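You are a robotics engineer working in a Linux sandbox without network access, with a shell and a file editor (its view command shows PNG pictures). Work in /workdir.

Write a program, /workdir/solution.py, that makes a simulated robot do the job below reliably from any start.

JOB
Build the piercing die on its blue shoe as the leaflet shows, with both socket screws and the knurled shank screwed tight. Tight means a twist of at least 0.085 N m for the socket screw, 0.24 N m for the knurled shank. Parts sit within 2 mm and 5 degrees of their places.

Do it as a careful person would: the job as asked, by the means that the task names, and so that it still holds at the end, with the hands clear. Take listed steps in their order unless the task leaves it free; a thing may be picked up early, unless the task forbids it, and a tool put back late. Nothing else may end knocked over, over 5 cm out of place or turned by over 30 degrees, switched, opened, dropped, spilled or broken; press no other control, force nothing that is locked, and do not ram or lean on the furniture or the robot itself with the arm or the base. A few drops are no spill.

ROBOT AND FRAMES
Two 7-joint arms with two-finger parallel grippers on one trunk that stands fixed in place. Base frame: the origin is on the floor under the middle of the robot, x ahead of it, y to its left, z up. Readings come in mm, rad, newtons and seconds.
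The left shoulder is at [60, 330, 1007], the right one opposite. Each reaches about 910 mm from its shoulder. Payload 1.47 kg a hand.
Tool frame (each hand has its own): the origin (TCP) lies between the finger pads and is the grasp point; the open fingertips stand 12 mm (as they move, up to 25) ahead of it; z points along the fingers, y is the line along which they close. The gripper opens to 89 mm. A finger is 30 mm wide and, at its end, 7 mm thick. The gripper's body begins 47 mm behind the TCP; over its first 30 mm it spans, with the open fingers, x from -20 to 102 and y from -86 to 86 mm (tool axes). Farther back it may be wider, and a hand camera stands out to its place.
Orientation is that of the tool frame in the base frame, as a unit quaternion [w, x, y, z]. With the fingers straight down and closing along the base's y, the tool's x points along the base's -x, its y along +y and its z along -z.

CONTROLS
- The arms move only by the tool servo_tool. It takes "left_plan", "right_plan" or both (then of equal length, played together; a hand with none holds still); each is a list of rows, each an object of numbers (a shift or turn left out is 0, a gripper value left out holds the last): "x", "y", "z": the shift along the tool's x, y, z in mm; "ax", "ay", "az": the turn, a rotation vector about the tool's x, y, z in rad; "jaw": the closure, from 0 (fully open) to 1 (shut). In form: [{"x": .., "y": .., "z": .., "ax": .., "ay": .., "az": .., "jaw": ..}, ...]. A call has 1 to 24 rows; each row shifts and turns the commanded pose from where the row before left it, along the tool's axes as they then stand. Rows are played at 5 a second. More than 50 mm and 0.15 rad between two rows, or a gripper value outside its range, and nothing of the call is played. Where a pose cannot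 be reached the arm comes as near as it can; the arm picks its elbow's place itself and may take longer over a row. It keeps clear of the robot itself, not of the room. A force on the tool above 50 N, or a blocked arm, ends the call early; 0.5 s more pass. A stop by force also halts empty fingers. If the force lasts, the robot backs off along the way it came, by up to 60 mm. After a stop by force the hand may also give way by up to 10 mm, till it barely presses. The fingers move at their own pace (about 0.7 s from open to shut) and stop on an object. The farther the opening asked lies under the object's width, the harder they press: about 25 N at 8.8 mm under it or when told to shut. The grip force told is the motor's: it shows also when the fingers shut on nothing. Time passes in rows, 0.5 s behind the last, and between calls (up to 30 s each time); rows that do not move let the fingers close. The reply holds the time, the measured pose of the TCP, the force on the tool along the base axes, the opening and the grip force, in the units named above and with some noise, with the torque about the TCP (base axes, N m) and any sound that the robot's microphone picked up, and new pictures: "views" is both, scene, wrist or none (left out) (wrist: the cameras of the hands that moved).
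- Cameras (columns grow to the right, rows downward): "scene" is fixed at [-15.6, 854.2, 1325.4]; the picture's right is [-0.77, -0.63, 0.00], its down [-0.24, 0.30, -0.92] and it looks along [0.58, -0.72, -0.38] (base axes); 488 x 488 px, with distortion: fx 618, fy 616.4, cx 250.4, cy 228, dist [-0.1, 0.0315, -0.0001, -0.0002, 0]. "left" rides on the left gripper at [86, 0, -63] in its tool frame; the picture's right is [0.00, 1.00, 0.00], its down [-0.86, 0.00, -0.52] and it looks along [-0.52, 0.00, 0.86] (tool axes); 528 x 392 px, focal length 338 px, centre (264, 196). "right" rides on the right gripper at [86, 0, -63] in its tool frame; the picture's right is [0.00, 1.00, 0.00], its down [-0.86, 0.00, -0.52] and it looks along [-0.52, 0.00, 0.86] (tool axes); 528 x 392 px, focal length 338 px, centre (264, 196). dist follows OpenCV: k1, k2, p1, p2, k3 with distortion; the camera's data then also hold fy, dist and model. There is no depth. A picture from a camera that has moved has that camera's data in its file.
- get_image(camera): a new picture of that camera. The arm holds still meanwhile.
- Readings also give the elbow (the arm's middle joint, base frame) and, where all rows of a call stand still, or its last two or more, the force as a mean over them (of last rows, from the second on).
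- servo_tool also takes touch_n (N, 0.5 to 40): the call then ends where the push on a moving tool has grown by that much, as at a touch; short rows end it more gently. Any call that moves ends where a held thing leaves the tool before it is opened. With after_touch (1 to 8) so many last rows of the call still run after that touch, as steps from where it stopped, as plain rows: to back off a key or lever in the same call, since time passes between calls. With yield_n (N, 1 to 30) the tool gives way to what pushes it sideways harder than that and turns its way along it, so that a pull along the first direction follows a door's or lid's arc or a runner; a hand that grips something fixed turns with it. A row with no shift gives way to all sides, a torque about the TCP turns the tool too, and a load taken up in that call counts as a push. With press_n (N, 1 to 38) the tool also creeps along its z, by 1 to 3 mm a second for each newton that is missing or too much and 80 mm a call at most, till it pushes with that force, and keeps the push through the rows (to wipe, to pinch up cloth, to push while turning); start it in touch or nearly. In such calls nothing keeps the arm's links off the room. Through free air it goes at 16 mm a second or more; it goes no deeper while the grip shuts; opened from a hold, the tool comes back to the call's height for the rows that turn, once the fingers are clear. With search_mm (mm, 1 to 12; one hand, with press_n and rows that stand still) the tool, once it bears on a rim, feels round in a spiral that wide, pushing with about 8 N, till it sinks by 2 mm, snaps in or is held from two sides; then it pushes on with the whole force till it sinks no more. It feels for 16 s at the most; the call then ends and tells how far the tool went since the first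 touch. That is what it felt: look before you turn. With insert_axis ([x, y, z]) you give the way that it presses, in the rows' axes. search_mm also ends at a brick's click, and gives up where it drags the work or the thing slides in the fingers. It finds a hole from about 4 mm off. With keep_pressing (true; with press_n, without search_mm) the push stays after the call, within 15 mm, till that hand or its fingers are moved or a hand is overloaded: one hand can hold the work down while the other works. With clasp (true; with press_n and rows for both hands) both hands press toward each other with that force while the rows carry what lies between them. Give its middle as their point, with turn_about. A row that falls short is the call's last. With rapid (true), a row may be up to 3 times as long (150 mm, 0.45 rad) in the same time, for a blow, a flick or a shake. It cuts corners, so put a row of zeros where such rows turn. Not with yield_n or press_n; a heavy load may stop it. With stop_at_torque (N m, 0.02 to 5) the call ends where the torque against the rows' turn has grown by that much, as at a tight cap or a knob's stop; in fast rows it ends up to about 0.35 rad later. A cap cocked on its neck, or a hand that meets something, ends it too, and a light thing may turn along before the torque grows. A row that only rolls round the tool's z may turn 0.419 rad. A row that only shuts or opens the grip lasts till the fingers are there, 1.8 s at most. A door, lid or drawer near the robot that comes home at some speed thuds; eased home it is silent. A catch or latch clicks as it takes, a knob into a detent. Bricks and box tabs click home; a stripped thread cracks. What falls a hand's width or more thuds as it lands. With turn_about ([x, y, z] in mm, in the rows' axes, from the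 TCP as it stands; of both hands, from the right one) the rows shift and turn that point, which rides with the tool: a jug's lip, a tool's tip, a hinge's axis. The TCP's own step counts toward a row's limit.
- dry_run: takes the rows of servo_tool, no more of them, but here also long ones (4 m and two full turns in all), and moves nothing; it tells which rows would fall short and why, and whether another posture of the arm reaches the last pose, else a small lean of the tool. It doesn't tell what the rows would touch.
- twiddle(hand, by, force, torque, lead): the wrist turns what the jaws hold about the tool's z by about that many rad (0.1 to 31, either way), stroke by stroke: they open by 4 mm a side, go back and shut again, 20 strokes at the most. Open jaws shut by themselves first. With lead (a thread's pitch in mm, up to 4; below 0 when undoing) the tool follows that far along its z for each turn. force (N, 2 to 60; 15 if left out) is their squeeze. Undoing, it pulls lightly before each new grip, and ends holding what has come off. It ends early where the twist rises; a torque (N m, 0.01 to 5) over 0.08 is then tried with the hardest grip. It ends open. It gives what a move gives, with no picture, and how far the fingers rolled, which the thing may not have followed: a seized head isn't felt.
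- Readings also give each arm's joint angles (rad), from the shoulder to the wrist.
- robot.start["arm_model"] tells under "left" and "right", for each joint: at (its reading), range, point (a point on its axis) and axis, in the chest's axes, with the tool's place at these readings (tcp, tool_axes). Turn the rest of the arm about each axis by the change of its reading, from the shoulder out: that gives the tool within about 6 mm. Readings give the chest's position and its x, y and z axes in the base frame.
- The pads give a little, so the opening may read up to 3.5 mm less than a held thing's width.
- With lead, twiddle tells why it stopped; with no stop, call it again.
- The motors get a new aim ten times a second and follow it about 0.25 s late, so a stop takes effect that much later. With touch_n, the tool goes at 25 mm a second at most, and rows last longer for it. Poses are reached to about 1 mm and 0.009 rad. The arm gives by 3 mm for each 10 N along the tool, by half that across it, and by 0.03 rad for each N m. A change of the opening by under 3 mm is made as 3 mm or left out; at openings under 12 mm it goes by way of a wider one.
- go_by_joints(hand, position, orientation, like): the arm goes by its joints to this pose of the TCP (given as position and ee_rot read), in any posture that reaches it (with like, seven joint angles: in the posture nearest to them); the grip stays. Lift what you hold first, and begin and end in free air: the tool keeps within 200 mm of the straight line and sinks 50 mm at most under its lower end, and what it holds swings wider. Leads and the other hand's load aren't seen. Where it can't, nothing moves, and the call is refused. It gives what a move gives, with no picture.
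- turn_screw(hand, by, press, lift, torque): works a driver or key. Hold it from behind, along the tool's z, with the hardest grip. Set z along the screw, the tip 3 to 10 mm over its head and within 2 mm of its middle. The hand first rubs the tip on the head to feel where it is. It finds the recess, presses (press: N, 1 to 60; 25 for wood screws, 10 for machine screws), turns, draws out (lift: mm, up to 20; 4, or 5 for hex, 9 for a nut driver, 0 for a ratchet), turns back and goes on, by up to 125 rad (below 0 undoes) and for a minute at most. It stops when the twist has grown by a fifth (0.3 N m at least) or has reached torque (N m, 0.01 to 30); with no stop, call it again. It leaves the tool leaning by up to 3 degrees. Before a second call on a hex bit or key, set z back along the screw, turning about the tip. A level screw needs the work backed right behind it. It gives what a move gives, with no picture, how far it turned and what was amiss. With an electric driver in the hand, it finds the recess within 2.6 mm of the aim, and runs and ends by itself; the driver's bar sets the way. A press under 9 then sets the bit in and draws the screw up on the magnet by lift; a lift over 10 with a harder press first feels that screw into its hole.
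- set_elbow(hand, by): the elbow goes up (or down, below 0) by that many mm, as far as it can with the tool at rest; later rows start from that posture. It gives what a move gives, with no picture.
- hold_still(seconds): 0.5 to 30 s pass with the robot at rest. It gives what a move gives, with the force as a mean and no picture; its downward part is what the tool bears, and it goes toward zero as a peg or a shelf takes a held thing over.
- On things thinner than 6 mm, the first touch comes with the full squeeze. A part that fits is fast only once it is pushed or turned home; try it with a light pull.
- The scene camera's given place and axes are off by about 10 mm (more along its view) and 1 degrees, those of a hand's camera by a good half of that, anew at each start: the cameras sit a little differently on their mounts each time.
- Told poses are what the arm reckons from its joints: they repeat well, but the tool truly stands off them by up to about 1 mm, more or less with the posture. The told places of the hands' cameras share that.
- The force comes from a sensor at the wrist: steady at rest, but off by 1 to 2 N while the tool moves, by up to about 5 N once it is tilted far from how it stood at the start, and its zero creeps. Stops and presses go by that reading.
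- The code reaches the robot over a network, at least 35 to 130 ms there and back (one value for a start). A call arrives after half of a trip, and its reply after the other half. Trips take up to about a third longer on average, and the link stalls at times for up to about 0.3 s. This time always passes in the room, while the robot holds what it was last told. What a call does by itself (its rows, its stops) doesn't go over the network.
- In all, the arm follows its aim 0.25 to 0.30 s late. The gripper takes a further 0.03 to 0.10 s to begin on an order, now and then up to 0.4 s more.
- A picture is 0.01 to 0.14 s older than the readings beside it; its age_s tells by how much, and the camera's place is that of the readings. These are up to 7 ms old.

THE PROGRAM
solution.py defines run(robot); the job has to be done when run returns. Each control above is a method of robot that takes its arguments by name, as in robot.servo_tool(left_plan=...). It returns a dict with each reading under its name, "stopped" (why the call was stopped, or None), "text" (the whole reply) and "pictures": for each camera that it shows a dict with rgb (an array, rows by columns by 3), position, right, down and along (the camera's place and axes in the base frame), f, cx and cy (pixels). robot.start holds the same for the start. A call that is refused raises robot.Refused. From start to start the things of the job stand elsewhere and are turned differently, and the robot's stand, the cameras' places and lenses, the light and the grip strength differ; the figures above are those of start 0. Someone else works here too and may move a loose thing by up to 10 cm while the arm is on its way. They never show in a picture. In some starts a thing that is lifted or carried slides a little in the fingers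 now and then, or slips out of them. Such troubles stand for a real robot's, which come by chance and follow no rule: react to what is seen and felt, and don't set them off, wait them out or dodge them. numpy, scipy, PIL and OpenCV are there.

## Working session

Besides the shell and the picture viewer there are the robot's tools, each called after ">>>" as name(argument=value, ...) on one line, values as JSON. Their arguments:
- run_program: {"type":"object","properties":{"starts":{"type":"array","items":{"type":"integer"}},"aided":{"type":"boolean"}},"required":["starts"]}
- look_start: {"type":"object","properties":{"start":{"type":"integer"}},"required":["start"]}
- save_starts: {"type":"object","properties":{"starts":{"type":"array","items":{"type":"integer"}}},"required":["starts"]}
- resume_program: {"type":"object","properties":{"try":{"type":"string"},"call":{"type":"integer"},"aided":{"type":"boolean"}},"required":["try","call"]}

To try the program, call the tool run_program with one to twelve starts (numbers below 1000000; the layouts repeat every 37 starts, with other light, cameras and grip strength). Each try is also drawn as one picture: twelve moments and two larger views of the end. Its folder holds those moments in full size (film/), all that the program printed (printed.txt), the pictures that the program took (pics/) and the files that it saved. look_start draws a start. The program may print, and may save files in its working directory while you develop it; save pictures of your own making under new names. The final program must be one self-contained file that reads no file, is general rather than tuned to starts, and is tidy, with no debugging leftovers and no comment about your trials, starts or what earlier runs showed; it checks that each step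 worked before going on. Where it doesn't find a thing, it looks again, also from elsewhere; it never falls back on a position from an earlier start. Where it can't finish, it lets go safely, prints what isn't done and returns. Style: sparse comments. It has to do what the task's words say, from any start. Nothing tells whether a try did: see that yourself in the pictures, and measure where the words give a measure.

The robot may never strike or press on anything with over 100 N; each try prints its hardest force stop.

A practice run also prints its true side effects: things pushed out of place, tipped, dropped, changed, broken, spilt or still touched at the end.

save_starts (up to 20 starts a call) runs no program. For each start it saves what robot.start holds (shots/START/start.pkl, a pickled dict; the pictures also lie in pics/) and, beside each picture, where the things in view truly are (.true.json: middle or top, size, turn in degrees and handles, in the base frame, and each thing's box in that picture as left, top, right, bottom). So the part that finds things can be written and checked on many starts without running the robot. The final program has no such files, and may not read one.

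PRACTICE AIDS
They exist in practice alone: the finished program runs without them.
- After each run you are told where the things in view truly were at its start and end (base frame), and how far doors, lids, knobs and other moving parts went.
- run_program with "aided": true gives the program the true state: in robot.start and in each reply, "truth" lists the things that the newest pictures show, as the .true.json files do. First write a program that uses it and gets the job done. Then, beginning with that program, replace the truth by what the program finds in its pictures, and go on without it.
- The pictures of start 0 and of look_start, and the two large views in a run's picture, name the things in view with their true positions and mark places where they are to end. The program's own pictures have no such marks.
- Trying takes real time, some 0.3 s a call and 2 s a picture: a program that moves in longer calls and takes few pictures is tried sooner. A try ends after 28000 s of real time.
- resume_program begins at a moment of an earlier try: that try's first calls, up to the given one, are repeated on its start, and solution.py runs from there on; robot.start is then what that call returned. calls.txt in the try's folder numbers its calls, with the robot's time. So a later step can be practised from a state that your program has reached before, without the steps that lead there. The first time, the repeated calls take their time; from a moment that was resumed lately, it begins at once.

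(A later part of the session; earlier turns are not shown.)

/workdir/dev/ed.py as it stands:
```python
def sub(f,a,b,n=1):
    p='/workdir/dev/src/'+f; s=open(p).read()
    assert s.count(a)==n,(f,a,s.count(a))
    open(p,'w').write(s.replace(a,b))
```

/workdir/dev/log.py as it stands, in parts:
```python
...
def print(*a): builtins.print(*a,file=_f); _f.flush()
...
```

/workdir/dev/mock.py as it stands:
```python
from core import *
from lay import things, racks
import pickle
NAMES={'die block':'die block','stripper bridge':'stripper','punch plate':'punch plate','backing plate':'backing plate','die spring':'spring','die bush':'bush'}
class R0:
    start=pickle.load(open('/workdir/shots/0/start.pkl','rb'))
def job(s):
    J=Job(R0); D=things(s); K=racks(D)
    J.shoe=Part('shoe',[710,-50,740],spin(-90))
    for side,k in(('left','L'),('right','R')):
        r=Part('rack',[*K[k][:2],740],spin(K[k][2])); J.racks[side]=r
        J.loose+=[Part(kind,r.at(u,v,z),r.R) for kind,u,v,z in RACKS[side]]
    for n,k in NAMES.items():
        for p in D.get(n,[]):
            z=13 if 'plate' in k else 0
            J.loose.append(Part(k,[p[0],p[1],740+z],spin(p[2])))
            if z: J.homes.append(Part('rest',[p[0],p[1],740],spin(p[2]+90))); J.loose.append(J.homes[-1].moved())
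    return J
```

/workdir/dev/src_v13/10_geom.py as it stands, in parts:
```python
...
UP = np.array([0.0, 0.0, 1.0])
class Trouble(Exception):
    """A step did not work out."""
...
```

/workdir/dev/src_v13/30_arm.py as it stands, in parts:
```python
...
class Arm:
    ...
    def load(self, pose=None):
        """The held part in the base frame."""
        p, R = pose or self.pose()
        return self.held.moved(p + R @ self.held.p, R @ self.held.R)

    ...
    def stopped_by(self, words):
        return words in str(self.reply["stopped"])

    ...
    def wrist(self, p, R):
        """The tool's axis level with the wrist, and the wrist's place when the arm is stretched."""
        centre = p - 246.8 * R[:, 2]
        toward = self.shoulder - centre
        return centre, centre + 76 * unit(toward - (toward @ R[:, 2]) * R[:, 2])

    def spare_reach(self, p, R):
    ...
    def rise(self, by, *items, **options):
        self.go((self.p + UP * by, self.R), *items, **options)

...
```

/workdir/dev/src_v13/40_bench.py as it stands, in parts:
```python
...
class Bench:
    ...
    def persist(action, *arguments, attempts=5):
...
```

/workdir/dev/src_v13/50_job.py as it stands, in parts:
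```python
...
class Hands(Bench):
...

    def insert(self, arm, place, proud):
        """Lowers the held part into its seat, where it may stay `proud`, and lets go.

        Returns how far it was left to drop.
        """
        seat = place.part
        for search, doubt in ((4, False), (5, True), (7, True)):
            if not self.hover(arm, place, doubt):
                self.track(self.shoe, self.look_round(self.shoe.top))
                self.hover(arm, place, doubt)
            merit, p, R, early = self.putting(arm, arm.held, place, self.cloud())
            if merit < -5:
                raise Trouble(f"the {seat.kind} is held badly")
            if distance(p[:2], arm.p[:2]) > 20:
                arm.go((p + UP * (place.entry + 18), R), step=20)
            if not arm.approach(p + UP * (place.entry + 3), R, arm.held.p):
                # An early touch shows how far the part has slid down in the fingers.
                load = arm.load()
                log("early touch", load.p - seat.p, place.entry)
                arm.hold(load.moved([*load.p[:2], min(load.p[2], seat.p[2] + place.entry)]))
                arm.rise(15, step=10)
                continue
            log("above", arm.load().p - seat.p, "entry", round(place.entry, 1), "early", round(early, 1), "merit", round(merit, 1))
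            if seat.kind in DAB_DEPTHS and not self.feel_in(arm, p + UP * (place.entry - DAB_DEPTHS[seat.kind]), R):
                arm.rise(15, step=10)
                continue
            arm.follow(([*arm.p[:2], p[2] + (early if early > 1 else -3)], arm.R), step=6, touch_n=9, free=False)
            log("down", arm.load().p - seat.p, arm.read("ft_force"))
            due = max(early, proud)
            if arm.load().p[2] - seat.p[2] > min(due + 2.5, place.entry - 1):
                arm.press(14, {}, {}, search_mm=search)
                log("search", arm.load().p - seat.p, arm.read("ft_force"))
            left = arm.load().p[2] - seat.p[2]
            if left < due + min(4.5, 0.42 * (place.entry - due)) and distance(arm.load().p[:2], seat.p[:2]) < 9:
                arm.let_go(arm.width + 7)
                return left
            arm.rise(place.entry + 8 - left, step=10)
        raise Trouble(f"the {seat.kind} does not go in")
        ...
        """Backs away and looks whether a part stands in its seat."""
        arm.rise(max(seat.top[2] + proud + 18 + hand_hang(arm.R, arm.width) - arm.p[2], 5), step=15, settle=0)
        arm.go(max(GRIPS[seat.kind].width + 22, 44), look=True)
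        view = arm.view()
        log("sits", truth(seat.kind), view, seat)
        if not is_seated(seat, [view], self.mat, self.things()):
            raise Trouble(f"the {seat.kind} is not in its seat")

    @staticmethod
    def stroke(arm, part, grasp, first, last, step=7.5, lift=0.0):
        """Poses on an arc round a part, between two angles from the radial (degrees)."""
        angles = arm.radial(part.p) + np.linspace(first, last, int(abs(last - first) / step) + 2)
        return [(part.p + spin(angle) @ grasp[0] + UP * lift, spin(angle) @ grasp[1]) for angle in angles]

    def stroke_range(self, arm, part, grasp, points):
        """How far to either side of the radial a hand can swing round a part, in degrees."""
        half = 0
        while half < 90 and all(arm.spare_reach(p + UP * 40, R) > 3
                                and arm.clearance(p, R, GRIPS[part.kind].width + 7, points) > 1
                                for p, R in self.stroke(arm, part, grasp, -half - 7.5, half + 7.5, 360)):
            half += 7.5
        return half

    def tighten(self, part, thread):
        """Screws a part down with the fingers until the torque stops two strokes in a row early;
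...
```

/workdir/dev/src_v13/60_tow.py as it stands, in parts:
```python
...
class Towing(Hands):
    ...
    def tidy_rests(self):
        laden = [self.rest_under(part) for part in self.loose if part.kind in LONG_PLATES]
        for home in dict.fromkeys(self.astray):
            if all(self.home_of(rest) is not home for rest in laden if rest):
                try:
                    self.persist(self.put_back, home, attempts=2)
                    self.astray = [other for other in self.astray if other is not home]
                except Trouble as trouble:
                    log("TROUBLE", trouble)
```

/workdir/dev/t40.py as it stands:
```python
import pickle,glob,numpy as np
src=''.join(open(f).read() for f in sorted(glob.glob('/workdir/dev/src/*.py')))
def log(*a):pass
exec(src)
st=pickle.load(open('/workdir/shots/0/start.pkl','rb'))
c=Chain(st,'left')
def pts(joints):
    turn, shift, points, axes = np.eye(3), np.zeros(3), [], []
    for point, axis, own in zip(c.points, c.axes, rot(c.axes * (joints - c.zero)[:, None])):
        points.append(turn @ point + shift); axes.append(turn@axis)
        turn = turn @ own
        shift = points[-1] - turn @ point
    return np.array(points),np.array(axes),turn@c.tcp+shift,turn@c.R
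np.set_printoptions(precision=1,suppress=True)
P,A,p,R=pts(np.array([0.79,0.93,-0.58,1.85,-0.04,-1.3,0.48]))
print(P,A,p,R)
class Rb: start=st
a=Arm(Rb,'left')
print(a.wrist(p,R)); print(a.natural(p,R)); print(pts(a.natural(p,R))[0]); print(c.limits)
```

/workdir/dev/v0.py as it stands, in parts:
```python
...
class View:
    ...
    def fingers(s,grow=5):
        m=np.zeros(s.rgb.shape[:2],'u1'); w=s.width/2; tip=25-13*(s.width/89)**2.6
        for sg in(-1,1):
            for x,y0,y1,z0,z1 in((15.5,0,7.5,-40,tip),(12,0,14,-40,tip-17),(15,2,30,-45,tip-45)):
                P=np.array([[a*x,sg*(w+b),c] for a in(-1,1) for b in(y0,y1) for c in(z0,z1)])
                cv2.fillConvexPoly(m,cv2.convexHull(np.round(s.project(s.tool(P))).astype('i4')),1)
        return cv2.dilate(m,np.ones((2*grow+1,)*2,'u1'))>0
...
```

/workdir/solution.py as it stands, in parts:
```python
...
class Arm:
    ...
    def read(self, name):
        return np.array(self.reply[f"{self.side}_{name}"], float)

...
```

```bash
cd /workdir; grep -i "blocked" runs/0[1-3]*/log.txt | grep -v start220 | cut -c1-260 | head -20; cat dev/t12.py; grep -n "wrist(" dev/src/*.py
```

```text
runs/017_start8/log.txt: 113   288   * servo_tool stops so far: 1 | stopped in row 4 (left hand): the arm was blocked (hand on something outside); the commanded pose is now the measured one 
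runs/028_start88/log.txt: 686  1789   * servo_tool stopped in row 19 (left hand): the arm was blocked (hand on something outside); the commanded pose is now the measured one 
runs/028_start88/log.txt: 689  1795   * servo_tool stopped in row 9 (left hand): the arm was blocked (hand on something outside); the commanded pose is now the measured one 
runs/028_start88/log.txt: 692  1801   * servo_tool stopped in row 9 (left hand): the arm was blocked (hand on something outside); the commanded pose is now the measured one 
runs/028_start88/log.txt: 711  1866   * servo_tool stopped in row 19 (left hand): the arm was blocked (hand on something outside); the commanded pose is now the measured one 
runs/028_start88/log.txt: 714  1872   * servo_tool stopped in row 9 (left hand): the arm was blocked (hand on something outside); the commanded pose is now the measured one 
runs/028_start88/log.txt: 717  1879   * servo_tool stopped in row 9 (left hand): the arm was blocked (hand on something outside); the commanded pose is now the measured one 
runs/030_start216/log.txt: 539  1310   * servo_tool stopped in row 23 (left hand): the arm was blocked (hand on something outside); the commanded pose is now the measured one 
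import mock, core, time
from mock import *
G=core.__dict__
MSG=[]
def _log(*a):
    if a[0] in('plan','strokes','TROUBLE','tow','untwist') and VERB: print('  ',*[x for x in a if not isinstance(x,(Part,View))])
    if a[0]=='TROUBLE': MSG.append(str(a[1]))
    if a[0]=='plan' and len(a)>5 and min(a[-2:])<4: MSG.append(f'{a[1]} {a[-2]:.0f} {a[-1]:.0f}')
G['log']=_log
def _fit(part,*a,**k):
    r=part.moved(); r.score=0.8; return r
G['fit']=_fit; G['visible_edges']=lambda *a,**k: [0]*50
class Bot:
    def __init__(s,J):
        s.q={}; s.sw=0; s.J=J; s.t=0; s.n=0; s.pose={}; s.w={'left':88.8,'right':88.8}; s.str=0
        for a in J.arms:
            s.pose[a.side]=(np.array([540,410.*a.sign,980]),pointing(0,15)); a.robot=s; s.q[a.side]=a.natural(*s.pose[a.side])
        for a in J.arms: a.reply=s.reply(); a.resync(); a.parked=True
    def reply(s,stopped=None):
        r={'stopped':stopped,'text':'','t':s.t}
        for k,(p,R) in s.pose.items():
            x,y,z,w=Rotation.from_matrix(R).as_quat()
            r.update({k+'_joint angles':s.q[k],k+'_position':p,k+'_ee_rot':[w,x,y,z],k+'_width':s.w[k],k+'_ft_force':[0,0,0],k+'_torque':[0,0,1.0*bool(stopped)],k+'_grasp_force':0})
        return r
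    def servo_tool(s,left_plan=None,right_plan=None,**o):
        side='left' if left_plan else 'right'; rows=left_plan or right_plan; assert 1<=len(rows)<=24
        arm=getattr(s.J,side); p,R=s.pose[side]; s.n+=1; s.t+=0.65; k=3 if o.get('rapid') else 1
        fr=sys._getframe(1); names=[]
        while fr: names.append(fr.f_code.co_name); fr=fr.f_back
        if 'stop_at_torque' in o and sys._getframe(2).f_locals['part'].turns>4: s.t+=1; s.w[side]=GRIPS[s.kind].width; return s.reply('torque grew')
        pts=s.J.cloud() if 'travel' in names or 'park' in names else None
        for row in rows:
            d=np.array([row.get(c,0) for c in('x','y','z')]); t=np.array([row.get(c,0) for c in('ax','ay','az')])
            assert np.linalg.norm(d)<=50*k and np.linalg.norm(t)<=0.15*k,row
            q=arm.chain.track(s.q[side],[(p,R),(p+R@d,R@rot(t))])
            if q is None:
                MSG.append(f'SHORT {s.kind} {names[2:5]}'); s.pose[side]=(p,R); r=s.reply(); r['text']='out of reach'; return r
            s.q[side]=q
            p=p+R@d; R=R@rot(t); s.t+=max(0.2,np.linalg.norm(d)/25 if 'touch_n' in o else 0)
            if 'jaw' in row:
                s.w[side]=88.8*(1-row['jaw']); s.t+=0.3
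                if row['jaw']==1 and('take' in names or 'tighten' in names): s.w[side]=GRIPS['rest' if 'put_back' in names else s.kind].width
            if arm.spare_reach(p,R)<0: MSG.append(f'reach {s.kind} {names[2:4]} {arm.spare_reach(p,R):.0f}')
            if abs(arm.roll(p,R))>165: MSG.append(f'roll {s.kind}')
            if pts is not None and np.linalg.norm((R@d)[:2])>1:
                c=arm.clearance(p,R,s.w[side],pts)
                if c<8: MSG.append(f'clear {s.kind} {c:.0f}')
        s.pose[side]=(p,R); stop=None
        if ('tow' in names and o.get('touch_n')==4) or 'press_home' in names and 'touch_n' in o: s.pose[side]=(p+UP*5,R); stop='touch'
        return s.reply(stop)
def _gbj(s,hand,position,orientation,like):
    arm=getattr(s.J,hand); w,x,y,z=orientation; R=Rotation.from_quat([x,y,z,w]).as_matrix(); q=np.array(like); p=np.array(position)
    for _ in range(40): q,m=arm.chain.step(q,p,R)
    if m>0.005: MSG.append('swing miss')
    s.q[hand]=q; s.pose[hand]=(p,R); s.t+=3; s.n+=1; s.sw+=1; return s.reply()
Bot.go_by_joints=_gbj
Arm.view=lambda s:None
G['is_seated']=lambda *a:True
def _search(s,kind,near):
    s.look_round(near)
    if kind=='rest':
        h=min(s.homes,key=lambda h:distance(h.p,near)); first=not hasattr(h,'seen') and MOVE; h.seen=1
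        s.next=h.moved(h.p+np.sign(h.p[1]+50)*abs(h.R[1,1])/h.R[1,1]*h.R[:,1]*(MOVE if first else 0))
    s.loose.insert(0,s.next); return s.next
MOVE=int(sys.argv[2]) if len(sys.argv)>2 else 0
Bench.search=_search
_bd=Towing.best_drag
_tow=Towing.tow
def tow(s,plate):
    arm=s.nearer_arm(plate.p); outward = plate if plate.R[1, 0] * arm.sign > 0 else plate.moved(R=plate.R @ spin(180))
    m,_,last=s.best_drag(arm,outward,plate,1)
    if m<7 and s.rest_under(plate):
        push=s.best_drag(arm,outward,plate,-1)
        if push[0]>m+1: last=push[2]; MSG.append('PUSH '+plate.kind)
    s.next=last; return _tow(s,plate)
Towing.tow=tow
Job.survey=lambda s:None
_inst=Job.install
def inst(s,seat): s.robot.kind=seat.kind; _inst(s,seat)
Job.install=inst
if __name__=='__main__':
  S=eval(sys.argv[1]); VERB=len(S)==1
  for s in S:
    J=job(s); B=J.robot=Bot(J); B.kind='tow'; MSG.clear(); t=time.time()
    for k,n in(('spring',2),('bush',2)):
        while sum(p.kind==k for p in J.loose)<n: J.loose.append(Part(k,[540+30*len(J.loose)%90,-420+(k=='bush')*40,740])); MSG.append('added')
    if not any(p.kind=='shank' for p in J.loose): print('?')
    try: J.build()
    except Trouble as e: MSG.append('FAIL '+str(e))
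    print(s,'t=%.0f n=%d sw=%d cpu %.0f'%(B.t,B.n,B.sw,time.time()-t),list(dict.fromkeys(MSG))[:9],flush=True)
dev/src/30_arm.py:139:    def wrist(self, p, R):
dev/src/30_arm.py:146:        return 648.8 - np.linalg.norm(self.shoulder - self.wrist(p, R)[1])
dev/src/30_arm.py:159:        centre, wrist = self.wrist(p, R)
dev/src/30_arm.py:170:        points = [local @ R.T + p, circle(*(self.wrist(p, R)[1] - 50 * UP), 40, 30)[:, :3]]
dev/src/50_job.py:134:        wrist = arm.wrist(p, R)[1]
```

```bash
cd /workdir/dev; python3 - <<'E'
from ed import sub
sub('60_tow.py','self.persist(self.put_back, home, attempts=2)','self.persist(self.put_back, home, attempts=4)')
sub('30_arm.py','''        """The tool's axis level with the wrist, and the wrist's place when the arm is stretched."""
        centre = p - 246.8 * R[:, 2]
        toward = self.shoulder - centre
''','''        """The tool's axis level with the wrist, and the wrist's place when the arm is stretched.
        Under a level tool, the wrist hangs down."""
        centre = p - 246.8 * R[:, 2]
        toward = self.shoulder - centre if R[2, 2] < -0.35 else -UP
''')
sub('50_job.py','''    def insert(self, arm, place, proud):
''','''    @staticmethod
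    def check_unblocked(arm, place):
        """Lifts the held part out again if the arm itself has met something."""
        if arm.stopped_by("blocked"):
            arm.rise(15 + max(place.part.p[2] + place.entry - arm.load().p[2], 0), step=10)
            raise Trouble(f"the {arm.side} arm has no room over the die")

    def insert(self, arm, place, proud):
''')
sub('50_job.py','''                # An early touch shows how far the part has slid down in the fingers.
''','''                self.check_unblocked(arm, place)
                # An early touch shows how far the part has slid down in the fingers.
''')
sub('50_job.py','''            due = max(early, proud)
''','''            self.check_unblocked(arm, place)
            due = max(early, proud)
''')
E
python3 t40.py | tail -22 | head -3; time python3 t12.py "[20,26]" 330; time python3 t12.py "[0,5,11,17]"
```

```text
 [ 0.4  0.8  0.4]
 [-0.6 -0.2  0.8]
 [ 0.4  0.8  0.5]
20 t=863 n=378 sw=0 cpu 11 []
26 t=894 n=392 sw=2 cpu 24 ['PUSH backing plate']
0 t=854 n=374 sw=4 cpu 21 ['PUSH backing plate']
5 t=847 n=367 sw=2 cpu 150 ['PUSH backing plate']
11 t=817 n=360 sw=3 cpu 12 []
17 t=827 n=361 sw=2 cpu 13 []
real	0m36.358s
user	0m34.323s
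sys	0m0.692s

real	3m16.956s
user	3m9.145s
sys	0m1.680s
```

```bash
cd /workdir; grep -h -i "stopped in row" runs/0[2-3]*/log.txt | sed -e 's/.*stopped in row [0-9]* ([a-z]* hand): //' | cut -c1-70 | sed 's/[0-9.]\+/N/g' | sort | uniq -c | sort -rn | head
```

```text
     40 the held thing left the tool; the commanded pose is now the measured o
     31 it sank and bears again, or is held from two sides; the commanded pose
     25 the force on the tool passed its limit at N N (the readings are from 
     11 the arm was blocked (hand on something outside); the commanded pose is
      8 the torque grew by the amount asked; the commanded pose is now the mea
      2 the force on the tool changed by as much as was asked; the commanded p
      1 the arm was blocked; the commanded pose is now the measured one 
```

```bash
cd /workdir/dev; diff -r src_v13 src; python3 clean.py /workdir/solution.py && cd /workdir && python3 -m py_compile solution.py; rm -rf __pycache__; wc -l solution.py; awk 'length>120' solution.py | head; python3 -m pyflakes solution.py 2>&1 | head; grep -n "open(\|pickle\|truth\|log(" solution.py | head
```

```text
diff -r src_v13/30_arm.py src/30_arm.py
140c140,141
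<         """The tool's axis level with the wrist, and the wrist's place when the arm is stretched."""
---
>         """The tool's axis level with the wrist, and the wrist's place when the arm is stretched.
>         Under a level tool, the wrist hangs down."""
142c143
<         toward = self.shoulder - centre
---
>         toward = self.shoulder - centre if R[2, 2] < -0.35 else -UP
diff -r src_v13/50_job.py src/50_job.py
384a385,391
>     @staticmethod
>     def check_unblocked(arm, place):
>         """Lifts the held part out again if the arm itself has met something."""
>         if arm.stopped_by("blocked"):
>             arm.rise(15 + max(place.part.p[2] + place.entry - arm.load().p[2], 0), step=10)
>             raise Trouble(f"the {arm.side} arm has no room over the die")
> 
400a408
>                 self.check_unblocked(arm, place)
412a421
>             self.check_unblocked(arm, place)
diff -r src_v13/60_tow.py src/60_tow.py
212c212
<                     self.persist(self.put_back, home, attempts=2)
---
>                     self.persist(self.put_back, home, attempts=4)
2097 solution.py
python3.13: No module named pyflakes
612:    return np.log(np.median(samples, 0) + 4.0) if len(samples) > 4 else None
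616:    return np.log(np.median(np.vstack([view.rgb[~view.blocked(5)][::7] for view in views]), 0) + 4.0)
```

```bash
cd /workdir; cp -r dev/src dev/src_v14; python3 - <<'E'
import ast,builtins,symtable
s=open('solution.py').read()
g={}
exec(compile(s,'s','exec'),g)
def walk(t):
    for sym in t.get_symbols():
        if sym.is_global() and sym.is_referenced() and sym.get_name() not in g and not hasattr(builtins,sym.get_name()): print('undefined',t.get_name(),sym.get_name())
        if t.get_type()=='function' and sym.is_local() and sym.is_assigned() and not sym.is_referenced() and sym.get_name()!='_' and not any(sym.get_name() in c.get_identifiers() for c in t.get_children()): print('unused',t.get_name(),sym.get_name())
    for c in t.get_children(): walk(c)
walk(symtable.symtable(s,'s','exec'))
import re
for n in ast.walk(ast.parse(s)):
    if isinstance(n,ast.FunctionDef) and len(re.findall(r'\b'+n.name+r'\b',s))<2: print('never used',n.name)
E
head -30 solution.py; grep -n "#" solution.py | cut -c1-150
```

```text
undefined top x
undefined top y
undefined top z
unused rectangle a
unused __init__ radius
undefined top self
unused calibrate outline
unused edges_at p
unused edges_at R
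unused strange_edges edges
unused outline_match out
unused hunt blur
unused hunt bottoms
unused colour radius
unused colour points
unused way top
unused overview places
unused grasps turn
unused footholds length
unused footholds width
unused footholds top
unused taking ways
unused slider may_roll
unused slider rolls
unused unload points
unused tighten points
unused best_drag aside
"""Builds the piercing die. Lengths are in mm, angles in rad unless a name says degrees."""
import math
from collections import namedtuple
from itertools import product

import cv2
import numpy as np
from scipy.ndimage import maximum_filter1d
from scipy.spatial.transform import Rotation

UP = np.array([0.0, 0.0, 1.0])


class Trouble(Exception):
    """A step did not work out."""


def rot(vector):
    return Rotation.from_rotvec(vector).as_matrix()


def rotvec(matrix):
    return Rotation.from_matrix(matrix).as_rotvec()


def spin(degrees):
    return rot([0, 0, math.radians(degrees)])


def pointing(heading, tilt):
97:            # A hand that comes from above cannot get under an overhang, so its sides go all the way down.
162:# How the axis of a part with a head or a collar rises when it lies on its side, in degrees.
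276:# ---------------------------------------------------------------- vision
278:# Parts are looked for in this strip of x: the floor lies before it, the leaflet with its drawings behind it.
584:        # Only the best few in each cell go on, so that no single spot crowds out the rest.
619:# Tints relative to the bench's mat: red minus green, blue minus green, their tolerance, and the range of brightness.
645:# An empty seat may have its part's edges, but not its colour: the least score, weights for red, green and blue,
646:# and the most that they add up to on the part.
661:# ---------------------------------------------------------------- arms
935:# ---------------------------------------------------------------- the bench
937:# What stands in the two racks: kind, place on the rack, height of the underside over the bench.
1181:            # It may lean on something.
1245:# ---------------------------------------------------------------- taking and putting
1269:# Parts held by a small head swivel under a firm push, so they are dabbed in: this far below their entry.
1348:            # Fingers that straddle the part keep it from rolling.
1640:                # An early touch shows how far the part has slid down in the fingers.
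1748:            # Weak fingers slide round a tight head before they reach the full torque.
1757:            # The fingers may slide over a flat of the head before they catch on a corner.
1770:# ---------------------------------------------------------------- the long plates
1834:            # Where the plate starts in a tight spot, it only must not get into a tighter one.
1854:            # The hook tips the plate off the bar before it would tip by itself.
1927:                # The rest still bears the plate, so it cannot be far from the plate's middle.
1980:# ---------------------------------------------------------------- the job
1982:# The leaflet's steps: kind, and each seat as a place on the shoe and a height over its underside.
1996:# How proud a threaded part stands at first and how many turns it takes; the fingers' depth and tilts;
1997:# the torque to aim for, the least that will do and the most to apply, in N m.
2065:        # The backing plate's way out is barred once the die stands tall.
2071:            # Drawing one screw down eases the other, so each is gone over again.
```

>>> run_program(starts=[101,102,103,104,105,106,107,108,109,110,111,112])

```text
start 101: the program ran to its end; ended at 969 s after 389 calls; force stops 0; side effects: none; picture: runs/034_start101/film.png
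truly, at the start (base frame, mm): die block middle [563.0, 163.0, 747.0], turned -90.0 degrees; stripper bridge middle [601.0, -310.0, 746.0], turned -83.0 degrees; punch plate middle [877.0, 102.0, 758.0], turned -87.0 degrees; backing plate middle [853.0, -169.0, 757.0], turned -69.0 degrees; guide pillar middle [712.0, 229.0, 796.0], turned -65.0 degrees; die spring middle [613.0, 66.0, 765.0], turned -100.0 degrees; steel dowel middle [655.0, 208.0, 768.0], turned -65.0 degrees; die bush middle [611.0, 20.0, 747.0], turned -111.0 degrees; piercing punch middle [678.0, -235.0, 765.0], turned -83.0 degrees; guide pillar middle [746.0, 157.0, 796.0], turned -65.0 degrees; die spring middle [545.0, -62.0, 765.0], turned -64.0 degrees; steel dowel middle [674.0, 168.0, 768.0], turned -65.0 degrees; die bush middle [559.0, -122.0, 747.0], turned -96.0 degrees; piercing punch middle [684.0, -279.0, 765.0], turned -83.0 degrees; socket screw middle [748.0, -317.0, 765.0], turned -83.0 degrees; knurled shank middle [693.0, 127.0, 780.0], turned -65.0 degrees
truly, at the end (base frame, mm): die block middle [710.0, -49.0, 769.0], turned -90.0 degrees; stripper bridge middle [711.0, -49.0, 783.0], turned 90.0 degrees; punch plate middle [710.0, -49.0, 817.0], turned -90.0 degrees; backing plate middle [710.0, -49.0, 826.0], turned -90.0 degrees; guide pillar middle [710.0, 35.0, 796.0], turned -59.0 degrees; die spring middle [710.0, 36.0, 787.0], turned -100.0 degrees; guide pillar middle [710.0, -134.0, 796.0], turned -76.0 degrees; die spring middle [710.0, -135.0, 787.0], turned -63.0 degrees; steel dowel middle [722.0, -95.0, 769.0], turned -101.0 degrees; socket screw middle [722.0, -3.0, 776.0], turned -106.0 degrees; knurled shank middle [710.0, -49.0, 848.0], turned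 -64.0 degrees; hex key middle [739.0, -243.0, 802.0], turned -84.0 degrees; pin block middle [701.0, 180.0, 751.0], turned -65.0 degrees; pin block middle [712.0, -276.0, 767.0], turned -84.0 degrees; die shoe middle [710.0, -49.0, 751.0], turned -90.0 degrees

start 102: the program ran to its end; ended at 1026 s after 414 calls; force stops 0; side effects: none; picture: runs/034_start102/film.png
truly, at the start (base frame, mm): die block middle [589.0, 219.0, 747.0], turned -95.0 degrees; stripper bridge middle [562.0, -290.0, 746.0], turned -110.0 degrees; punch plate middle [852.0, 86.0, 758.0], turned -87.0 degrees; backing plate middle [833.0, -189.0, 757.0], turned -104.0 degrees; guide pillar middle [738.0, 237.0, 796.0], turned -75.0 degrees; die spring middle [588.0, 70.0, 765.0], turned -79.0 degrees; steel dowel middle [679.0, 227.0, 768.0], turned -75.0 degrees; die bush middle [630.0, 62.0, 747.0], turned -81.0 degrees; piercing punch middle [667.0, -258.0, 765.0], turned -95.0 degrees; guide pillar middle [759.0, 160.0, 796.0], turned -75.0 degrees; die spring middle [555.0, -121.0, 765.0], turned -67.0 degrees; steel dowel middle [690.0, 183.0, 768.0], turned -75.0 degrees; die bush middle [630.0, -147.0, 747.0], turned -64.0 degrees; piercing punch middle [663.0, -303.0, 765.0], turned -95.0 degrees; socket screw middle [659.0, -348.0, 765.0], turned -95.0 degrees; socket screw middle [719.0, -353.0, 765.0], turned -95.0 degrees
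truly, at the end (base frame, mm): die block middle [710.0, -50.0, 769.0], turned -90.0 degrees; stripper bridge middle [710.0, -50.0, 783.0], turned -90.0 degrees; punch plate middle [710.0, -51.0, 817.0], turned -91.0 degrees; backing plate middle [710.0, -51.0, 826.0], turned -92.0 degrees; guide pillar middle [711.0, 34.0, 796.0], turned -79.0 degrees; die spring middle [711.0, 35.0, 787.0], turned -71.0 degrees; guide pillar middle [709.0, -136.0, 796.0], turned -79.0 degrees; die spring middle [709.0, -136.0, 787.0], turned -62.0 degrees; steel dowel middle [722.0, -96.0, 769.0], turned -79.0 degrees; socket screw middle [722.0, -4.0, 776.0], turned -97.0 degrees; knurled shank middle [710.0, -51.0, 848.0], turned -77.0 degrees; hex key middle [726.0, -279.0, 802.0], turned -95.0 degrees; pin block middle [719.0, 191.0, 751.0], turned -75.0 degrees; pin block middle [693.0, -306.0, 767.0], turned -95.0 degrees; die shoe middle [710.0, -50.0, 751.0], turned -90.0 degrees

start 103: the program ran to its end; ended at 1120 s after 467 calls; force stops 0; side effects: none; picture: runs/034_start103/film.png
truly, at the start (base frame, mm): die block middle [559.0, 193.0, 747.0], turned -87.0 degrees; stripper bridge middle [603.0, -239.0, 746.0], turned -94.0 degrees; punch plate middle [855.0, 73.0, 758.0], turned -68.0 degrees; backing plate middle [867.0, -183.0, 757.0], turned -105.0 degrees; guide pillar middle [752.0, 204.0, 796.0], turned -99.0 degrees; die spring middle [557.0, 42.0, 765.0], turned -61.0 degrees; steel dowel middle [694.0, 218.0, 768.0], turned -99.0 degrees; die bush middle [606.0, -36.0, 747.0], turned -100.0 degrees; piercing punch middle [708.0, -235.0, 765.0], turned -83.0 degrees; guide pillar middle [739.0, 125.0, 796.0], turned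 -99.0 degrees; die spring middle [530.0, -50.0, 765.0], turned -70.0 degrees; steel dowel middle [686.0, 174.0, 768.0], turned -99.0 degrees; die bush middle [623.0, -130.0, 747.0], turned -122.0 degrees; piercing punch middle [713.0, -280.0, 765.0], turned -83.0 degrees; socket screw middle [718.0, -324.0, 765.0], turned -83.0 degrees; socket screw middle [778.0, -318.0, 765.0], turned -83.0 degrees
truly, at the end (base frame, mm): die block middle [710.0, -50.0, 769.0], turned -90.0 degrees; stripper bridge middle [710.0, -50.0, 783.0], turned -89.0 degrees; punch plate middle [710.0, -51.0, 817.0], turned -91.0 degrees; backing plate middle [710.0, -50.0, 826.0], turned -91.0 degrees; guide pillar middle [710.0, 35.0, 796.0], turned -102.0 degrees; die spring middle [710.0, 35.0, 787.0], turned -62.0 degrees; guide pillar middle [709.0, -135.0, 796.0], turned -101.0 degrees; die spring middle [709.0, -136.0, 787.0], turned -71.0 degrees; steel dowel middle [722.0, -96.0, 769.0], turned -102.0 degrees; socket screw middle [722.0, -4.0, 776.0], turned -94.0 degrees; knurled shank middle [710.0, -51.0, 848.0], turned -103.0 degrees; hex key middle [769.0, -243.0, 802.0], turned -83.0 degrees; pin block middle [716.0, 169.0, 751.0], turned -99.0 degrees; die shoe middle [710.0, -50.0, 751.0], turned -90.0 degrees; pin block middle [743.0, -276.0, 767.0], turned -83.0 degrees
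Trying again: the stripper slipped out of the fingers.
Trying again: the pillar slipped out of the fingers.
Trying again: the backing plate slipped out of the fingers.

start 104: the program ran to its end; ended at 1091 s after 471 calls; force stops 0; side effects: none; picture: runs/034_start104/film.png
truly, at the start (base frame, mm): die block middle [566.0, 186.0, 747.0], turned -98.0 degrees; stripper bridge middle [556.0, -237.0, 746.0], turned -110.0 degrees; punch plate middle [859.0, 88.0, 758.0], turned -111.0 degrees; backing plate middle [850.0, -204.0, 757.0], turned -105.0 degrees; guide pillar middle [763.0, 240.0, 796.0], turned -93.0 degrees; die spring middle [561.0, 57.0, 765.0], turned -87.0 degrees; steel dowel middle [703.0, 247.0, 768.0], turned -93.0 degrees; die bush middle [599.0, -45.0, 747.0], turned -116.0 degrees; piercing punch middle [669.0, -262.0, 765.0], turned -89.0 degrees; guide pillar middle [759.0, 160.0, 796.0], turned -93.0 degrees; die spring middle [529.0, -114.0, 765.0], turned -88.0 degrees; steel dowel middle [701.0, 203.0, 768.0], turned -93.0 degrees; die bush middle [562.0, -74.0, 747.0], turned -104.0 degrees; piercing punch middle [670.0, -307.0, 765.0], turned -89.0 degrees; socket screw middle [671.0, -352.0, 765.0], turned -89.0 degrees; socket screw middle [731.0, -350.0, 765.0], turned -89.0 degrees
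truly, at the end (base frame, mm): die block middle [710.0, -50.0, 769.0], turned -90.0 degrees; stripper bridge middle [710.0, -50.0, 783.0], turned -89.0 degrees; punch plate middle [710.0, -50.0, 817.0], turned -90.0 degrees; backing plate middle [710.0, -51.0, 826.0], turned -90.0 degrees; guide pillar middle [710.0, 35.0, 796.0], turned -90.0 degrees; die spring middle [710.0, -135.0, 787.0], turned -82.0 degrees; piercing punch middle [710.0, -31.0, 803.0], turned -93.0 degrees; guide pillar middle [710.0, -135.0, 796.0], turned -105.0 degrees; die spring middle [710.0, 35.0, 787.0], turned -87.0 degrees; piercing punch middle [710.0, -69.0, 803.0], turned -96.0 degrees; knurled shank middle [710.0, -50.0, 848.0], turned -97.0 degrees; hex key middle [729.0, -275.0, 802.0], turned -89.0 degrees; pin block middle [700.0, -306.0, 767.0], turned -89.0 degrees; pin block middle [731.0, 201.0, 751.0], turned -92.0 degrees; die shoe middle [710.0, -50.0, 751.0], turned -90.0 degrees
Trying again: the shank slipped out of the fingers.

start 105: the program ran to its end; ended at 983 s after 413 calls; force stops 0; side effects: none; picture: runs/034_start105/film.png
truly, at the start (base frame, mm): die block middle [567.0, 139.0, 747.0], turned -105.0 degrees; stripper bridge middle [581.0, -313.0, 746.0], turned -73.0 degrees; punch plate middle [864.0, 95.0, 758.0], turned -105.0 degrees; backing plate middle [824.0, -220.0, 757.0], turned -103.0 degrees; guide pillar middle [716.0, 230.0, 796.0], turned -79.0 degrees; die spring middle [571.0, 27.0, 765.0], turned -99.0 degrees; steel dowel middle [656.0, 224.0, 768.0], turned -79.0 degrees; die bush middle [622.0, -37.0, 747.0], turned -64.0 degrees; piercing punch middle [665.0, -209.0, 765.0], turned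 -93.0 degrees; guide pillar middle [731.0, 152.0, 796.0], turned -79.0 degrees; die spring middle [543.0, -63.0, 765.0], turned -109.0 degrees; steel dowel middle [665.0, 180.0, 768.0], turned -79.0 degrees; die bush middle [586.0, -25.0, 747.0], turned -88.0 degrees; piercing punch middle [662.0, -254.0, 765.0], turned -93.0 degrees; socket screw middle [660.0, -299.0, 765.0], turned -93.0 degrees; socket screw middle [720.0, -302.0, 765.0], turned -93.0 degrees
truly, at the end (base frame, mm): die block middle [710.0, -50.0, 769.0], turned -90.0 degrees; stripper bridge middle [710.0, -49.0, 783.0], turned 90.0 degrees; punch plate middle [710.0, -49.0, 817.0], turned -90.0 degrees; backing plate middle [710.0, -49.0, 826.0], turned -91.0 degrees; guide pillar middle [711.0, 36.0, 796.0], turned -77.0 degrees; die spring middle [711.0, 36.0, 787.0], turned -100.0 degrees; piercing punch middle [710.0, -30.0, 803.0], turned -77.0 degrees; guide pillar middle [710.0, -135.0, 796.0], turned -90.0 degrees; die spring middle [710.0, -135.0, 787.0], turned -111.0 degrees; steel dowel middle [722.0, -96.0, 768.0], turned -78.0 degrees; piercing punch middle [710.0, -68.0, 803.0], turned -80.0 degrees; socket screw middle [722.0, -4.0, 776.0], turned -95.0 degrees; knurled shank middle [710.0, -49.0, 848.0], turned -84.0 degrees; hex key middle [724.0, -227.0, 802.0], turned -93.0 degrees; pin block middle [694.0, 185.0, 751.0], turned -79.0 degrees; pin block middle [692.0, -256.0, 767.0], turned -93.0 degrees
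Trying again: the bush is not in its seat.

start 106: the program ran to its end; ended at 1094 s after 458 calls; force stops 0; side effects: none; picture: runs/034_start106/film.png
truly, at the start (base frame, mm): die block middle [574.0, 184.0, 747.0], turned -73.0 degrees; stripper bridge middle [569.0, -244.0, 746.0], turned -60.0 degrees; punch plate middle [849.0, 77.0, 758.0], turned -77.0 degrees; backing plate middle [859.0, -191.0, 757.0], turned -76.0 degrees; guide pillar middle [712.0, 249.0, 796.0], turned -86.0 degrees; die spring middle [527.0, -11.0, 765.0], turned -75.0 degrees; steel dowel middle [652.0, 250.0, 768.0], turned -86.0 degrees; die bush middle [628.0, -60.0, 747.0], turned -82.0 degrees; piercing punch middle [690.0, -216.0, 765.0], turned -89.0 degrees; guide pillar middle [717.0, 169.0, 796.0], turned -86.0 degrees; die spring middle [578.0, -147.0, 765.0], turned -103.0 degrees; steel dowel middle [655.0, 205.0, 768.0], turned -86.0 degrees; die bush middle [555.0, -103.0, 747.0], turned -99.0 degrees; piercing punch middle [691.0, -261.0, 765.0], turned -89.0 degrees; knurled shank middle [658.0, 160.0, 780.0], turned -86.0 degrees; pin block middle [685.0, 207.0, 751.0], turned -86.0 degrees
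truly, at the end (base frame, mm): die block middle [710.0, -50.0, 769.0], turned -90.0 degrees; stripper bridge middle [710.0, -50.0, 783.0], turned 91.0 degrees; punch plate middle [710.0, -50.0, 817.0], turned -91.0 degrees; backing plate middle [709.0, -50.0, 826.0], turned -91.0 degrees; guide pillar middle [711.0, 35.0, 796.0], turned -91.0 degrees; die spring middle [710.0, 36.0, 787.0], turned -75.0 degrees; guide pillar middle [709.0, -135.0, 796.0], turned -103.0 degrees; die spring middle [709.0, -135.0, 787.0], turned -101.0 degrees; steel dowel middle [722.0, -96.0, 768.0], turned -78.0 degrees; socket screw middle [722.0, -4.0, 776.0], turned -98.0 degrees; knurled shank middle [709.0, -50.0, 848.0], turned -95.0 degrees; hex key middle [749.0, -231.0, 802.0], turned -91.0 degrees; pin block middle [685.0, 207.0, 751.0], turned -86.0 degrees; pin block middle [719.0, -260.0, 767.0], turned -91.0 degrees; die shoe middle [710.0, -50.0, 751.0], turned -90.0 degrees
Trying again: the stripper slipped out of the fingers.

start 107: the program ran to its end; ended at 1334 s after 554 calls; force stops 0; side effects: ds backing rest tipped; picture: runs/034_start107/film.png
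truly, at the start (base frame, mm): die block middle [580.0, 147.0, 747.0], turned -101.0 degrees; stripper bridge middle [583.0, -280.0, 746.0], turned -90.0 degrees; punch plate middle [849.0, 81.0, 758.0], turned -101.0 degrees; backing plate middle [837.0, -154.0, 757.0], turned -70.0 degrees; guide pillar middle [728.0, 272.0, 796.0], turned -73.0 degrees; die spring middle [546.0, 6.0, 765.0], turned -120.0 degrees; steel dowel middle [669.0, 260.0, 768.0], turned -73.0 degrees; die bush middle [628.0, -137.0, 747.0], turned -93.0 degrees; piercing punch middle [669.0, -233.0, 765.0], turned -101.0 degrees; guide pillar middle [751.0, 196.0, 796.0], turned -73.0 degrees; die spring middle [588.0, -169.0, 765.0], turned -105.0 degrees; steel dowel middle [682.0, 217.0, 768.0], turned -73.0 degrees; die bush middle [576.0, -73.0, 747.0], turned -63.0 degrees; piercing punch middle [660.0, -277.0, 765.0], turned -101.0 degrees; socket screw middle [652.0, -322.0, 765.0], turned -101.0 degrees; socket screw middle [711.0, -333.0, 765.0], turned -101.0 degrees
truly, at the end (base frame, mm): die block middle [710.0, -49.0, 769.0], turned -90.0 degrees; stripper bridge middle [710.0, -50.0, 783.0], turned -90.0 degrees; punch plate middle [710.0, -49.0, 817.0], turned -90.0 degrees; backing plate middle [711.0, -49.0, 826.0], turned 90.0 degrees; guide pillar middle [710.0, 36.0, 796.0], turned -76.0 degrees; die spring middle [710.0, 35.0, 787.0], turned -120.0 degrees; guide pillar middle [710.0, -134.0, 796.0], turned -89.0 degrees; die spring middle [710.0, -135.0, 787.0], turned -107.0 degrees; knurled shank middle [710.0, -49.0, 848.0], turned -79.0 degrees; hex key middle [725.0, -259.0, 802.0], turned -101.0 degrees; pin block middle [690.0, -283.0, 767.0],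 turned -101.0 degrees; pin block middle [711.0, 226.0, 751.0], turned -73.0 degrees; die shoe middle [710.0, -50.0, 751.0], turned -90.0 degrees
Trying again: a plate's rest is out of place.
Trying again: a plate's rest is out of place.
Trying again: a plate's rest is out of place.
Left for later: a plate's rest is out of place.
Trying again: the stripper slipped out of the fingers.

start 108: the program ran to its end; ended at 943 s after 399 calls; force stops 0; side effects: none; picture: runs/034_start108/film.png
truly, at the start (base frame, mm): die block middle [567.0, 147.0, 747.0], turned -86.0 degrees; stripper bridge middle [570.0, -262.0, 746.0], turned -114.0 degrees; punch plate middle [852.0, 98.0, 758.0], turned -82.0 degrees; backing plate middle [850.0, -179.0, 757.0], turned -77.0 degrees; guide pillar middle [713.0, 236.0, 796.0], turned -70.0 degrees; die spring middle [601.0, 26.0, 765.0], turned -83.0 degrees; steel dowel middle [655.0, 220.0, 768.0], turned -70.0 degrees; die bush middle [633.0, 66.0, 747.0], turned -85.0 degrees; piercing punch middle [676.0, -246.0, 765.0], turned -91.0 degrees; guide pillar middle [741.0, 161.0, 796.0], turned -70.0 degrees; die spring middle [526.0, -58.0, 765.0], turned -82.0 degrees; steel dowel middle [671.0, 177.0, 768.0], turned -70.0 degrees; die bush middle [548.0, -13.0, 747.0], turned -97.0 degrees; piercing punch middle [674.0, -291.0, 765.0], turned -91.0 degrees; socket screw middle [673.0, -336.0, 765.0], turned -91.0 degrees; socket screw middle [733.0, -337.0, 765.0], turned -91.0 degrees
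truly, at the end (base frame, mm): die block middle [710.0, -50.0, 769.0], turned -90.0 degrees; stripper bridge middle [710.0, -50.0, 783.0], turned -90.0 degrees; punch plate middle [710.0, -49.0, 817.0], turned -91.0 degrees; backing plate middle [710.0, -49.0, 826.0], turned -91.0 degrees; guide pillar middle [711.0, 36.0, 796.0], turned -76.0 degrees; die spring middle [710.0, 36.0, 787.0], turned -75.0 degrees; piercing punch middle [710.0, -30.0, 803.0], turned -91.0 degrees; guide pillar middle [709.0, -134.0, 796.0], turned -87.0 degrees; die spring middle [709.0, -135.0, 787.0], turned -81.0 degrees; steel dowel middle [722.0, -96.0, 768.0], turned -78.0 degrees; piercing punch middle [710.0, -68.0, 803.0], turned -91.0 degrees; socket screw middle [722.0, -4.0, 776.0], turned -110.0 degrees; knurled shank middle [710.0, -49.0, 848.0], turned -80.0 degrees; hex key middle [735.0, -262.0, 802.0], turned -91.0 degrees; pin block middle [698.0, 188.0, 751.0], turned -70.0 degrees; pin block middle [704.0, -292.0, 767.0], turned -91.0 degrees

start 109: the program ran to its end; ended at 1049 s after 431 calls; force stops 0; side effects: none; picture: runs/034_start109/film.png
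truly, at the start (base frame, mm): die block middle [572.0, 212.0, 747.0], turned -61.0 degrees; stripper bridge middle [564.0, -259.0, 746.0], turned -121.0 degrees; punch plate middle [827.0, 76.0, 758.0], turned -104.0 degrees; backing plate middle [849.0, -211.0, 757.0], turned -87.0 degrees; guide pillar middle [732.0, 258.0, 796.0], turned -97.0 degrees; die spring middle [709.0, 113.0, 765.0], turned -97.0 degrees; steel dowel middle [673.0, 270.0, 768.0], turned -97.0 degrees; die bush middle [628.0, 69.0, 747.0], turned -89.0 degrees; piercing punch middle [690.0, -273.0, 765.0], turned -74.0 degrees; guide pillar middle [722.0, 178.0, 796.0], turned -97.0 degrees; die spring middle [600.0, -154.0, 765.0], turned -59.0 degrees; steel dowel middle [668.0, 225.0, 768.0], turned -97.0 degrees; die bush middle [557.0, -121.0, 747.0], turned -100.0 degrees; piercing punch middle [702.0, -316.0, 765.0], turned -74.0 degrees; socket screw middle [715.0, -360.0, 765.0], turned -74.0 degrees; socket screw middle [773.0, -343.0, 765.0], turned -74.0 degrees
truly, at the end (base frame, mm): die block middle [710.0, -50.0, 769.0], turned -90.0 degrees; stripper bridge middle [710.0, -50.0, 783.0], turned -90.0 degrees; punch plate middle [709.0, -50.0, 817.0], turned -91.0 degrees; backing plate middle [709.0, -50.0, 826.0], turned -91.0 degrees; guide pillar middle [710.0, 35.0, 796.0], turned -83.0 degrees; die spring middle [709.0, -135.0, 787.0], turned -108.0 degrees; guide pillar middle [709.0, -135.0, 796.0], turned -124.0 degrees; die spring middle [710.0, 36.0, 787.0], turned -60.0 degrees; knurled shank middle [709.0, -50.0, 848.0], turned -112.0 degrees; hex key middle [750.0, -272.0, 802.0], turned -75.0 degrees; pin block middle [696.0, 220.0, 751.0], turned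 -96.0 degrees; die shoe middle [710.0, -50.0, 751.0], turned -90.0 degrees; pin block middle [729.0, -308.0, 767.0], turned -75.0 degrees
Trying again: the shank slipped out of the fingers.

start 110: the program ran to its end; ended at 964 s after 398 calls; force stops 0; side effects: none; picture: runs/034_start110/film.png
truly, at the start (base frame, mm): die block middle [571.0, 151.0, 747.0], turned -90.0 degrees; stripper bridge middle [540.0, -269.0, 746.0], turned -98.0 degrees; punch plate middle [840.0, 122.0, 758.0], turned -89.0 degrees; backing plate middle [831.0, -174.0, 757.0], turned -87.0 degrees; guide pillar middle [750.0, 233.0, 796.0], turned -103.0 degrees; die spring middle [553.0, -11.0, 765.0], turned -73.0 degrees; steel dowel middle [693.0, 251.0, 768.0], turned -103.0 degrees; die bush middle [634.0, -100.0, 747.0], turned -60.0 degrees; piercing punch middle [662.0, -250.0, 765.0], turned -97.0 degrees; guide pillar middle [732.0, 155.0, 796.0], turned -103.0 degrees; die spring middle [627.0, -163.0, 765.0], turned -58.0 degrees; steel dowel middle [682.0, 208.0, 768.0], turned -103.0 degrees; die bush middle [569.0, -57.0, 747.0], turned -103.0 degrees; piercing punch middle [657.0, -294.0, 765.0], turned -97.0 degrees; socket screw middle [652.0, -339.0, 765.0], turned -97.0 degrees; socket screw middle [711.0, -346.0, 765.0], turned -97.0 degrees
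truly, at the end (base frame, mm): die block middle [710.0, -50.0, 769.0], turned -90.0 degrees; stripper bridge middle [710.0, -50.0, 783.0], turned -90.0 degrees; punch plate middle [710.0, -50.0, 817.0], turned -91.0 degrees; backing plate middle [710.0, -50.0, 826.0], turned -91.0 degrees; guide pillar middle [710.0, 35.0, 796.0], turned -105.0 degrees; die spring middle [709.0, -135.0, 787.0], turned -73.0 degrees; guide pillar middle [709.0, -135.0, 796.0], turned -121.0 degrees; die spring middle [711.0, 35.0, 787.0], turned -58.0 degrees; socket screw middle [722.0, -4.0, 776.0], turned -92.0 degrees; knurled shank middle [710.0, -50.0, 848.0], turned -109.0 degrees; hex key middle [720.0, -271.0, 802.0], turned -97.0 degrees; pin block middle [687.0, -298.0, 767.0], turned -97.0 degrees; pin block middle [711.0, 200.0, 751.0], turned -103.0 degrees; die shoe middle [710.0, -50.0, 751.0], turned -90.0 degrees

start 111: the program ran to its end; ended at 1214 s after 500 calls; force stops 0; side effects: none; picture: runs/034_start111/film.png
truly, at the start (base frame, mm): die block middle [599.0, 185.0, 747.0], turned -87.0 degrees; stripper bridge middle [587.0, -290.0, 746.0], turned -79.0 degrees; punch plate middle [878.0, 71.0, 758.0], turned -90.0 degrees; backing plate middle [829.0, -160.0, 757.0], turned -83.0 degrees; guide pillar middle [751.0, 244.0, 796.0], turned -82.0 degrees; die spring middle [524.0, -46.0, 765.0], turned -101.0 degrees; steel dowel middle [691.0, 241.0, 768.0], turned -82.0 degrees; die bush middle [692.0, 97.0, 747.0], turned -115.0 degrees; piercing punch middle [689.0, -232.0, 765.0], turned -91.0 degrees; guide pillar middle [762.0, 165.0, 796.0], turned -82.0 degrees; die spring middle [631.0, -176.0, 765.0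], turned -86.0 degrees; steel dowel middle [697.0, 196.0, 768.0], turned -82.0 degrees; die bush middle [598.0, -32.0, 747.0], turned -113.0 degrees; piercing punch middle [688.0, -277.0, 765.0], turned -91.0 degrees; socket screw middle [688.0, -322.0, 765.0], turned -91.0 degrees; socket screw middle [748.0, -323.0, 765.0], turned -91.0 degrees
truly, at the end (base frame, mm): die block middle [710.0, -49.0, 769.0], turned -90.0 degrees; stripper bridge middle [710.0, -49.0, 783.0], turned 91.0 degrees; punch plate middle [711.0, -50.0, 817.0], turned -91.0 degrees; backing plate middle [711.0, -50.0, 826.0], turned -91.0 degrees; guide pillar middle [711.0, 35.0, 796.0], turned -79.0 degrees; die spring middle [711.0, 35.0, 787.0], turned -103.0 degrees; piercing punch middle [710.0, -31.0, 803.0], turned -78.0 degrees; guide pillar middle [710.0, -135.0, 796.0], turned -103.0 degrees; die spring middle [711.0, -135.0, 787.0], turned -84.0 degrees; piercing punch middle [710.0, -69.0, 803.0], turned -83.0 degrees; knurled shank middle [711.0, -50.0, 848.0], turned -57.0 degrees; hex key middle [748.0, -248.0, 802.0], turned -91.0 degrees; pin block middle [726.0, 219.0, 751.0], turned -90.0 degrees; pin block middle [718.0, -278.0, 767.0], turned -91.0 degrees; die shoe middle [710.0, -50.0, 751.0], turned -90.0 degrees
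Trying again: the shank slipped out of the fingers.
Trying again: the shank slipped out of the fingers.

start 112: the program ran to its end; ended at 985 s after 404 calls; force stops 0; side effects: none; picture: runs/034_start112/film.png
truly, at the start (base frame, mm): die block middle [560.0, 190.0, 747.0], turned -107.0 degrees; stripper bridge middle [567.0, -252.0, 746.0], turned -69.0 degrees; punch plate middle [842.0, 78.0, 758.0], turned -95.0 degrees; backing plate middle [879.0, -156.0, 757.0], turned -94.0 degrees; guide pillar middle [738.0, 193.0, 796.0], turned -102.0 degrees; die spring middle [551.0, -53.0, 765.0], turned -90.0 degrees; steel dowel middle [680.0, 211.0, 768.0], turned -102.0 degrees; die bush middle [612.0, 5.0, 747.0], turned -105.0 degrees; piercing punch middle [682.0, -242.0, 765.0], turned -75.0 degrees; guide pillar middle [721.0, 115.0, 796.0], turned -102.0 degrees; die spring middle [599.0, -132.0, 765.0], turned -107.0 degrees; steel dowel middle [671.0, 167.0, 768.0], turned -102.0 degrees; die bush middle [628.0, -39.0, 747.0], turned -82.0 degrees; piercing punch middle [693.0, -285.0, 765.0], turned -75.0 degrees; socket screw middle [705.0, -329.0, 765.0], turned -75.0 degrees; socket screw middle [763.0, -314.0, 765.0], turned -75.0 degrees
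truly, at the end (base frame, mm): die block middle [710.0, -50.0, 769.0], turned -90.0 degrees; stripper bridge middle [710.0, -50.0, 783.0], turned 90.0 degrees; punch plate middle [710.0, -52.0, 817.0], turned -91.0 degrees; backing plate middle [710.0, -52.0, 826.0], turned -91.0 degrees; guide pillar middle [711.0, 34.0, 796.0], turned -103.0 degrees; die spring middle [710.0, 34.0, 787.0], turned -91.0 degrees; piercing punch middle [710.0, -32.0, 803.0], turned -80.0 degrees; guide pillar middle [709.0, -136.0, 796.0], turned -124.0 degrees; die spring middle [709.0, -136.0, 787.0], turned -107.0 degrees; steel dowel middle [722.0, -96.0, 769.0], turned -101.0 degrees; piercing punch middle [710.0, -70.0, 803.0], turned -77.0 degrees; socket screw middle [722.0, -4.0, 776.0], turned -98.0 degrees; knurled shank middle [710.0, -52.0, 848.0], turned -108.0 degrees; hex key middle [744.0, -241.0, 802.0], turned -75.0 degrees; pin block middle [700.0, 160.0, 751.0], turned -102.0 degrees; pin block middle [722.0, -278.0, 767.0], turned -75.0 degrees
```

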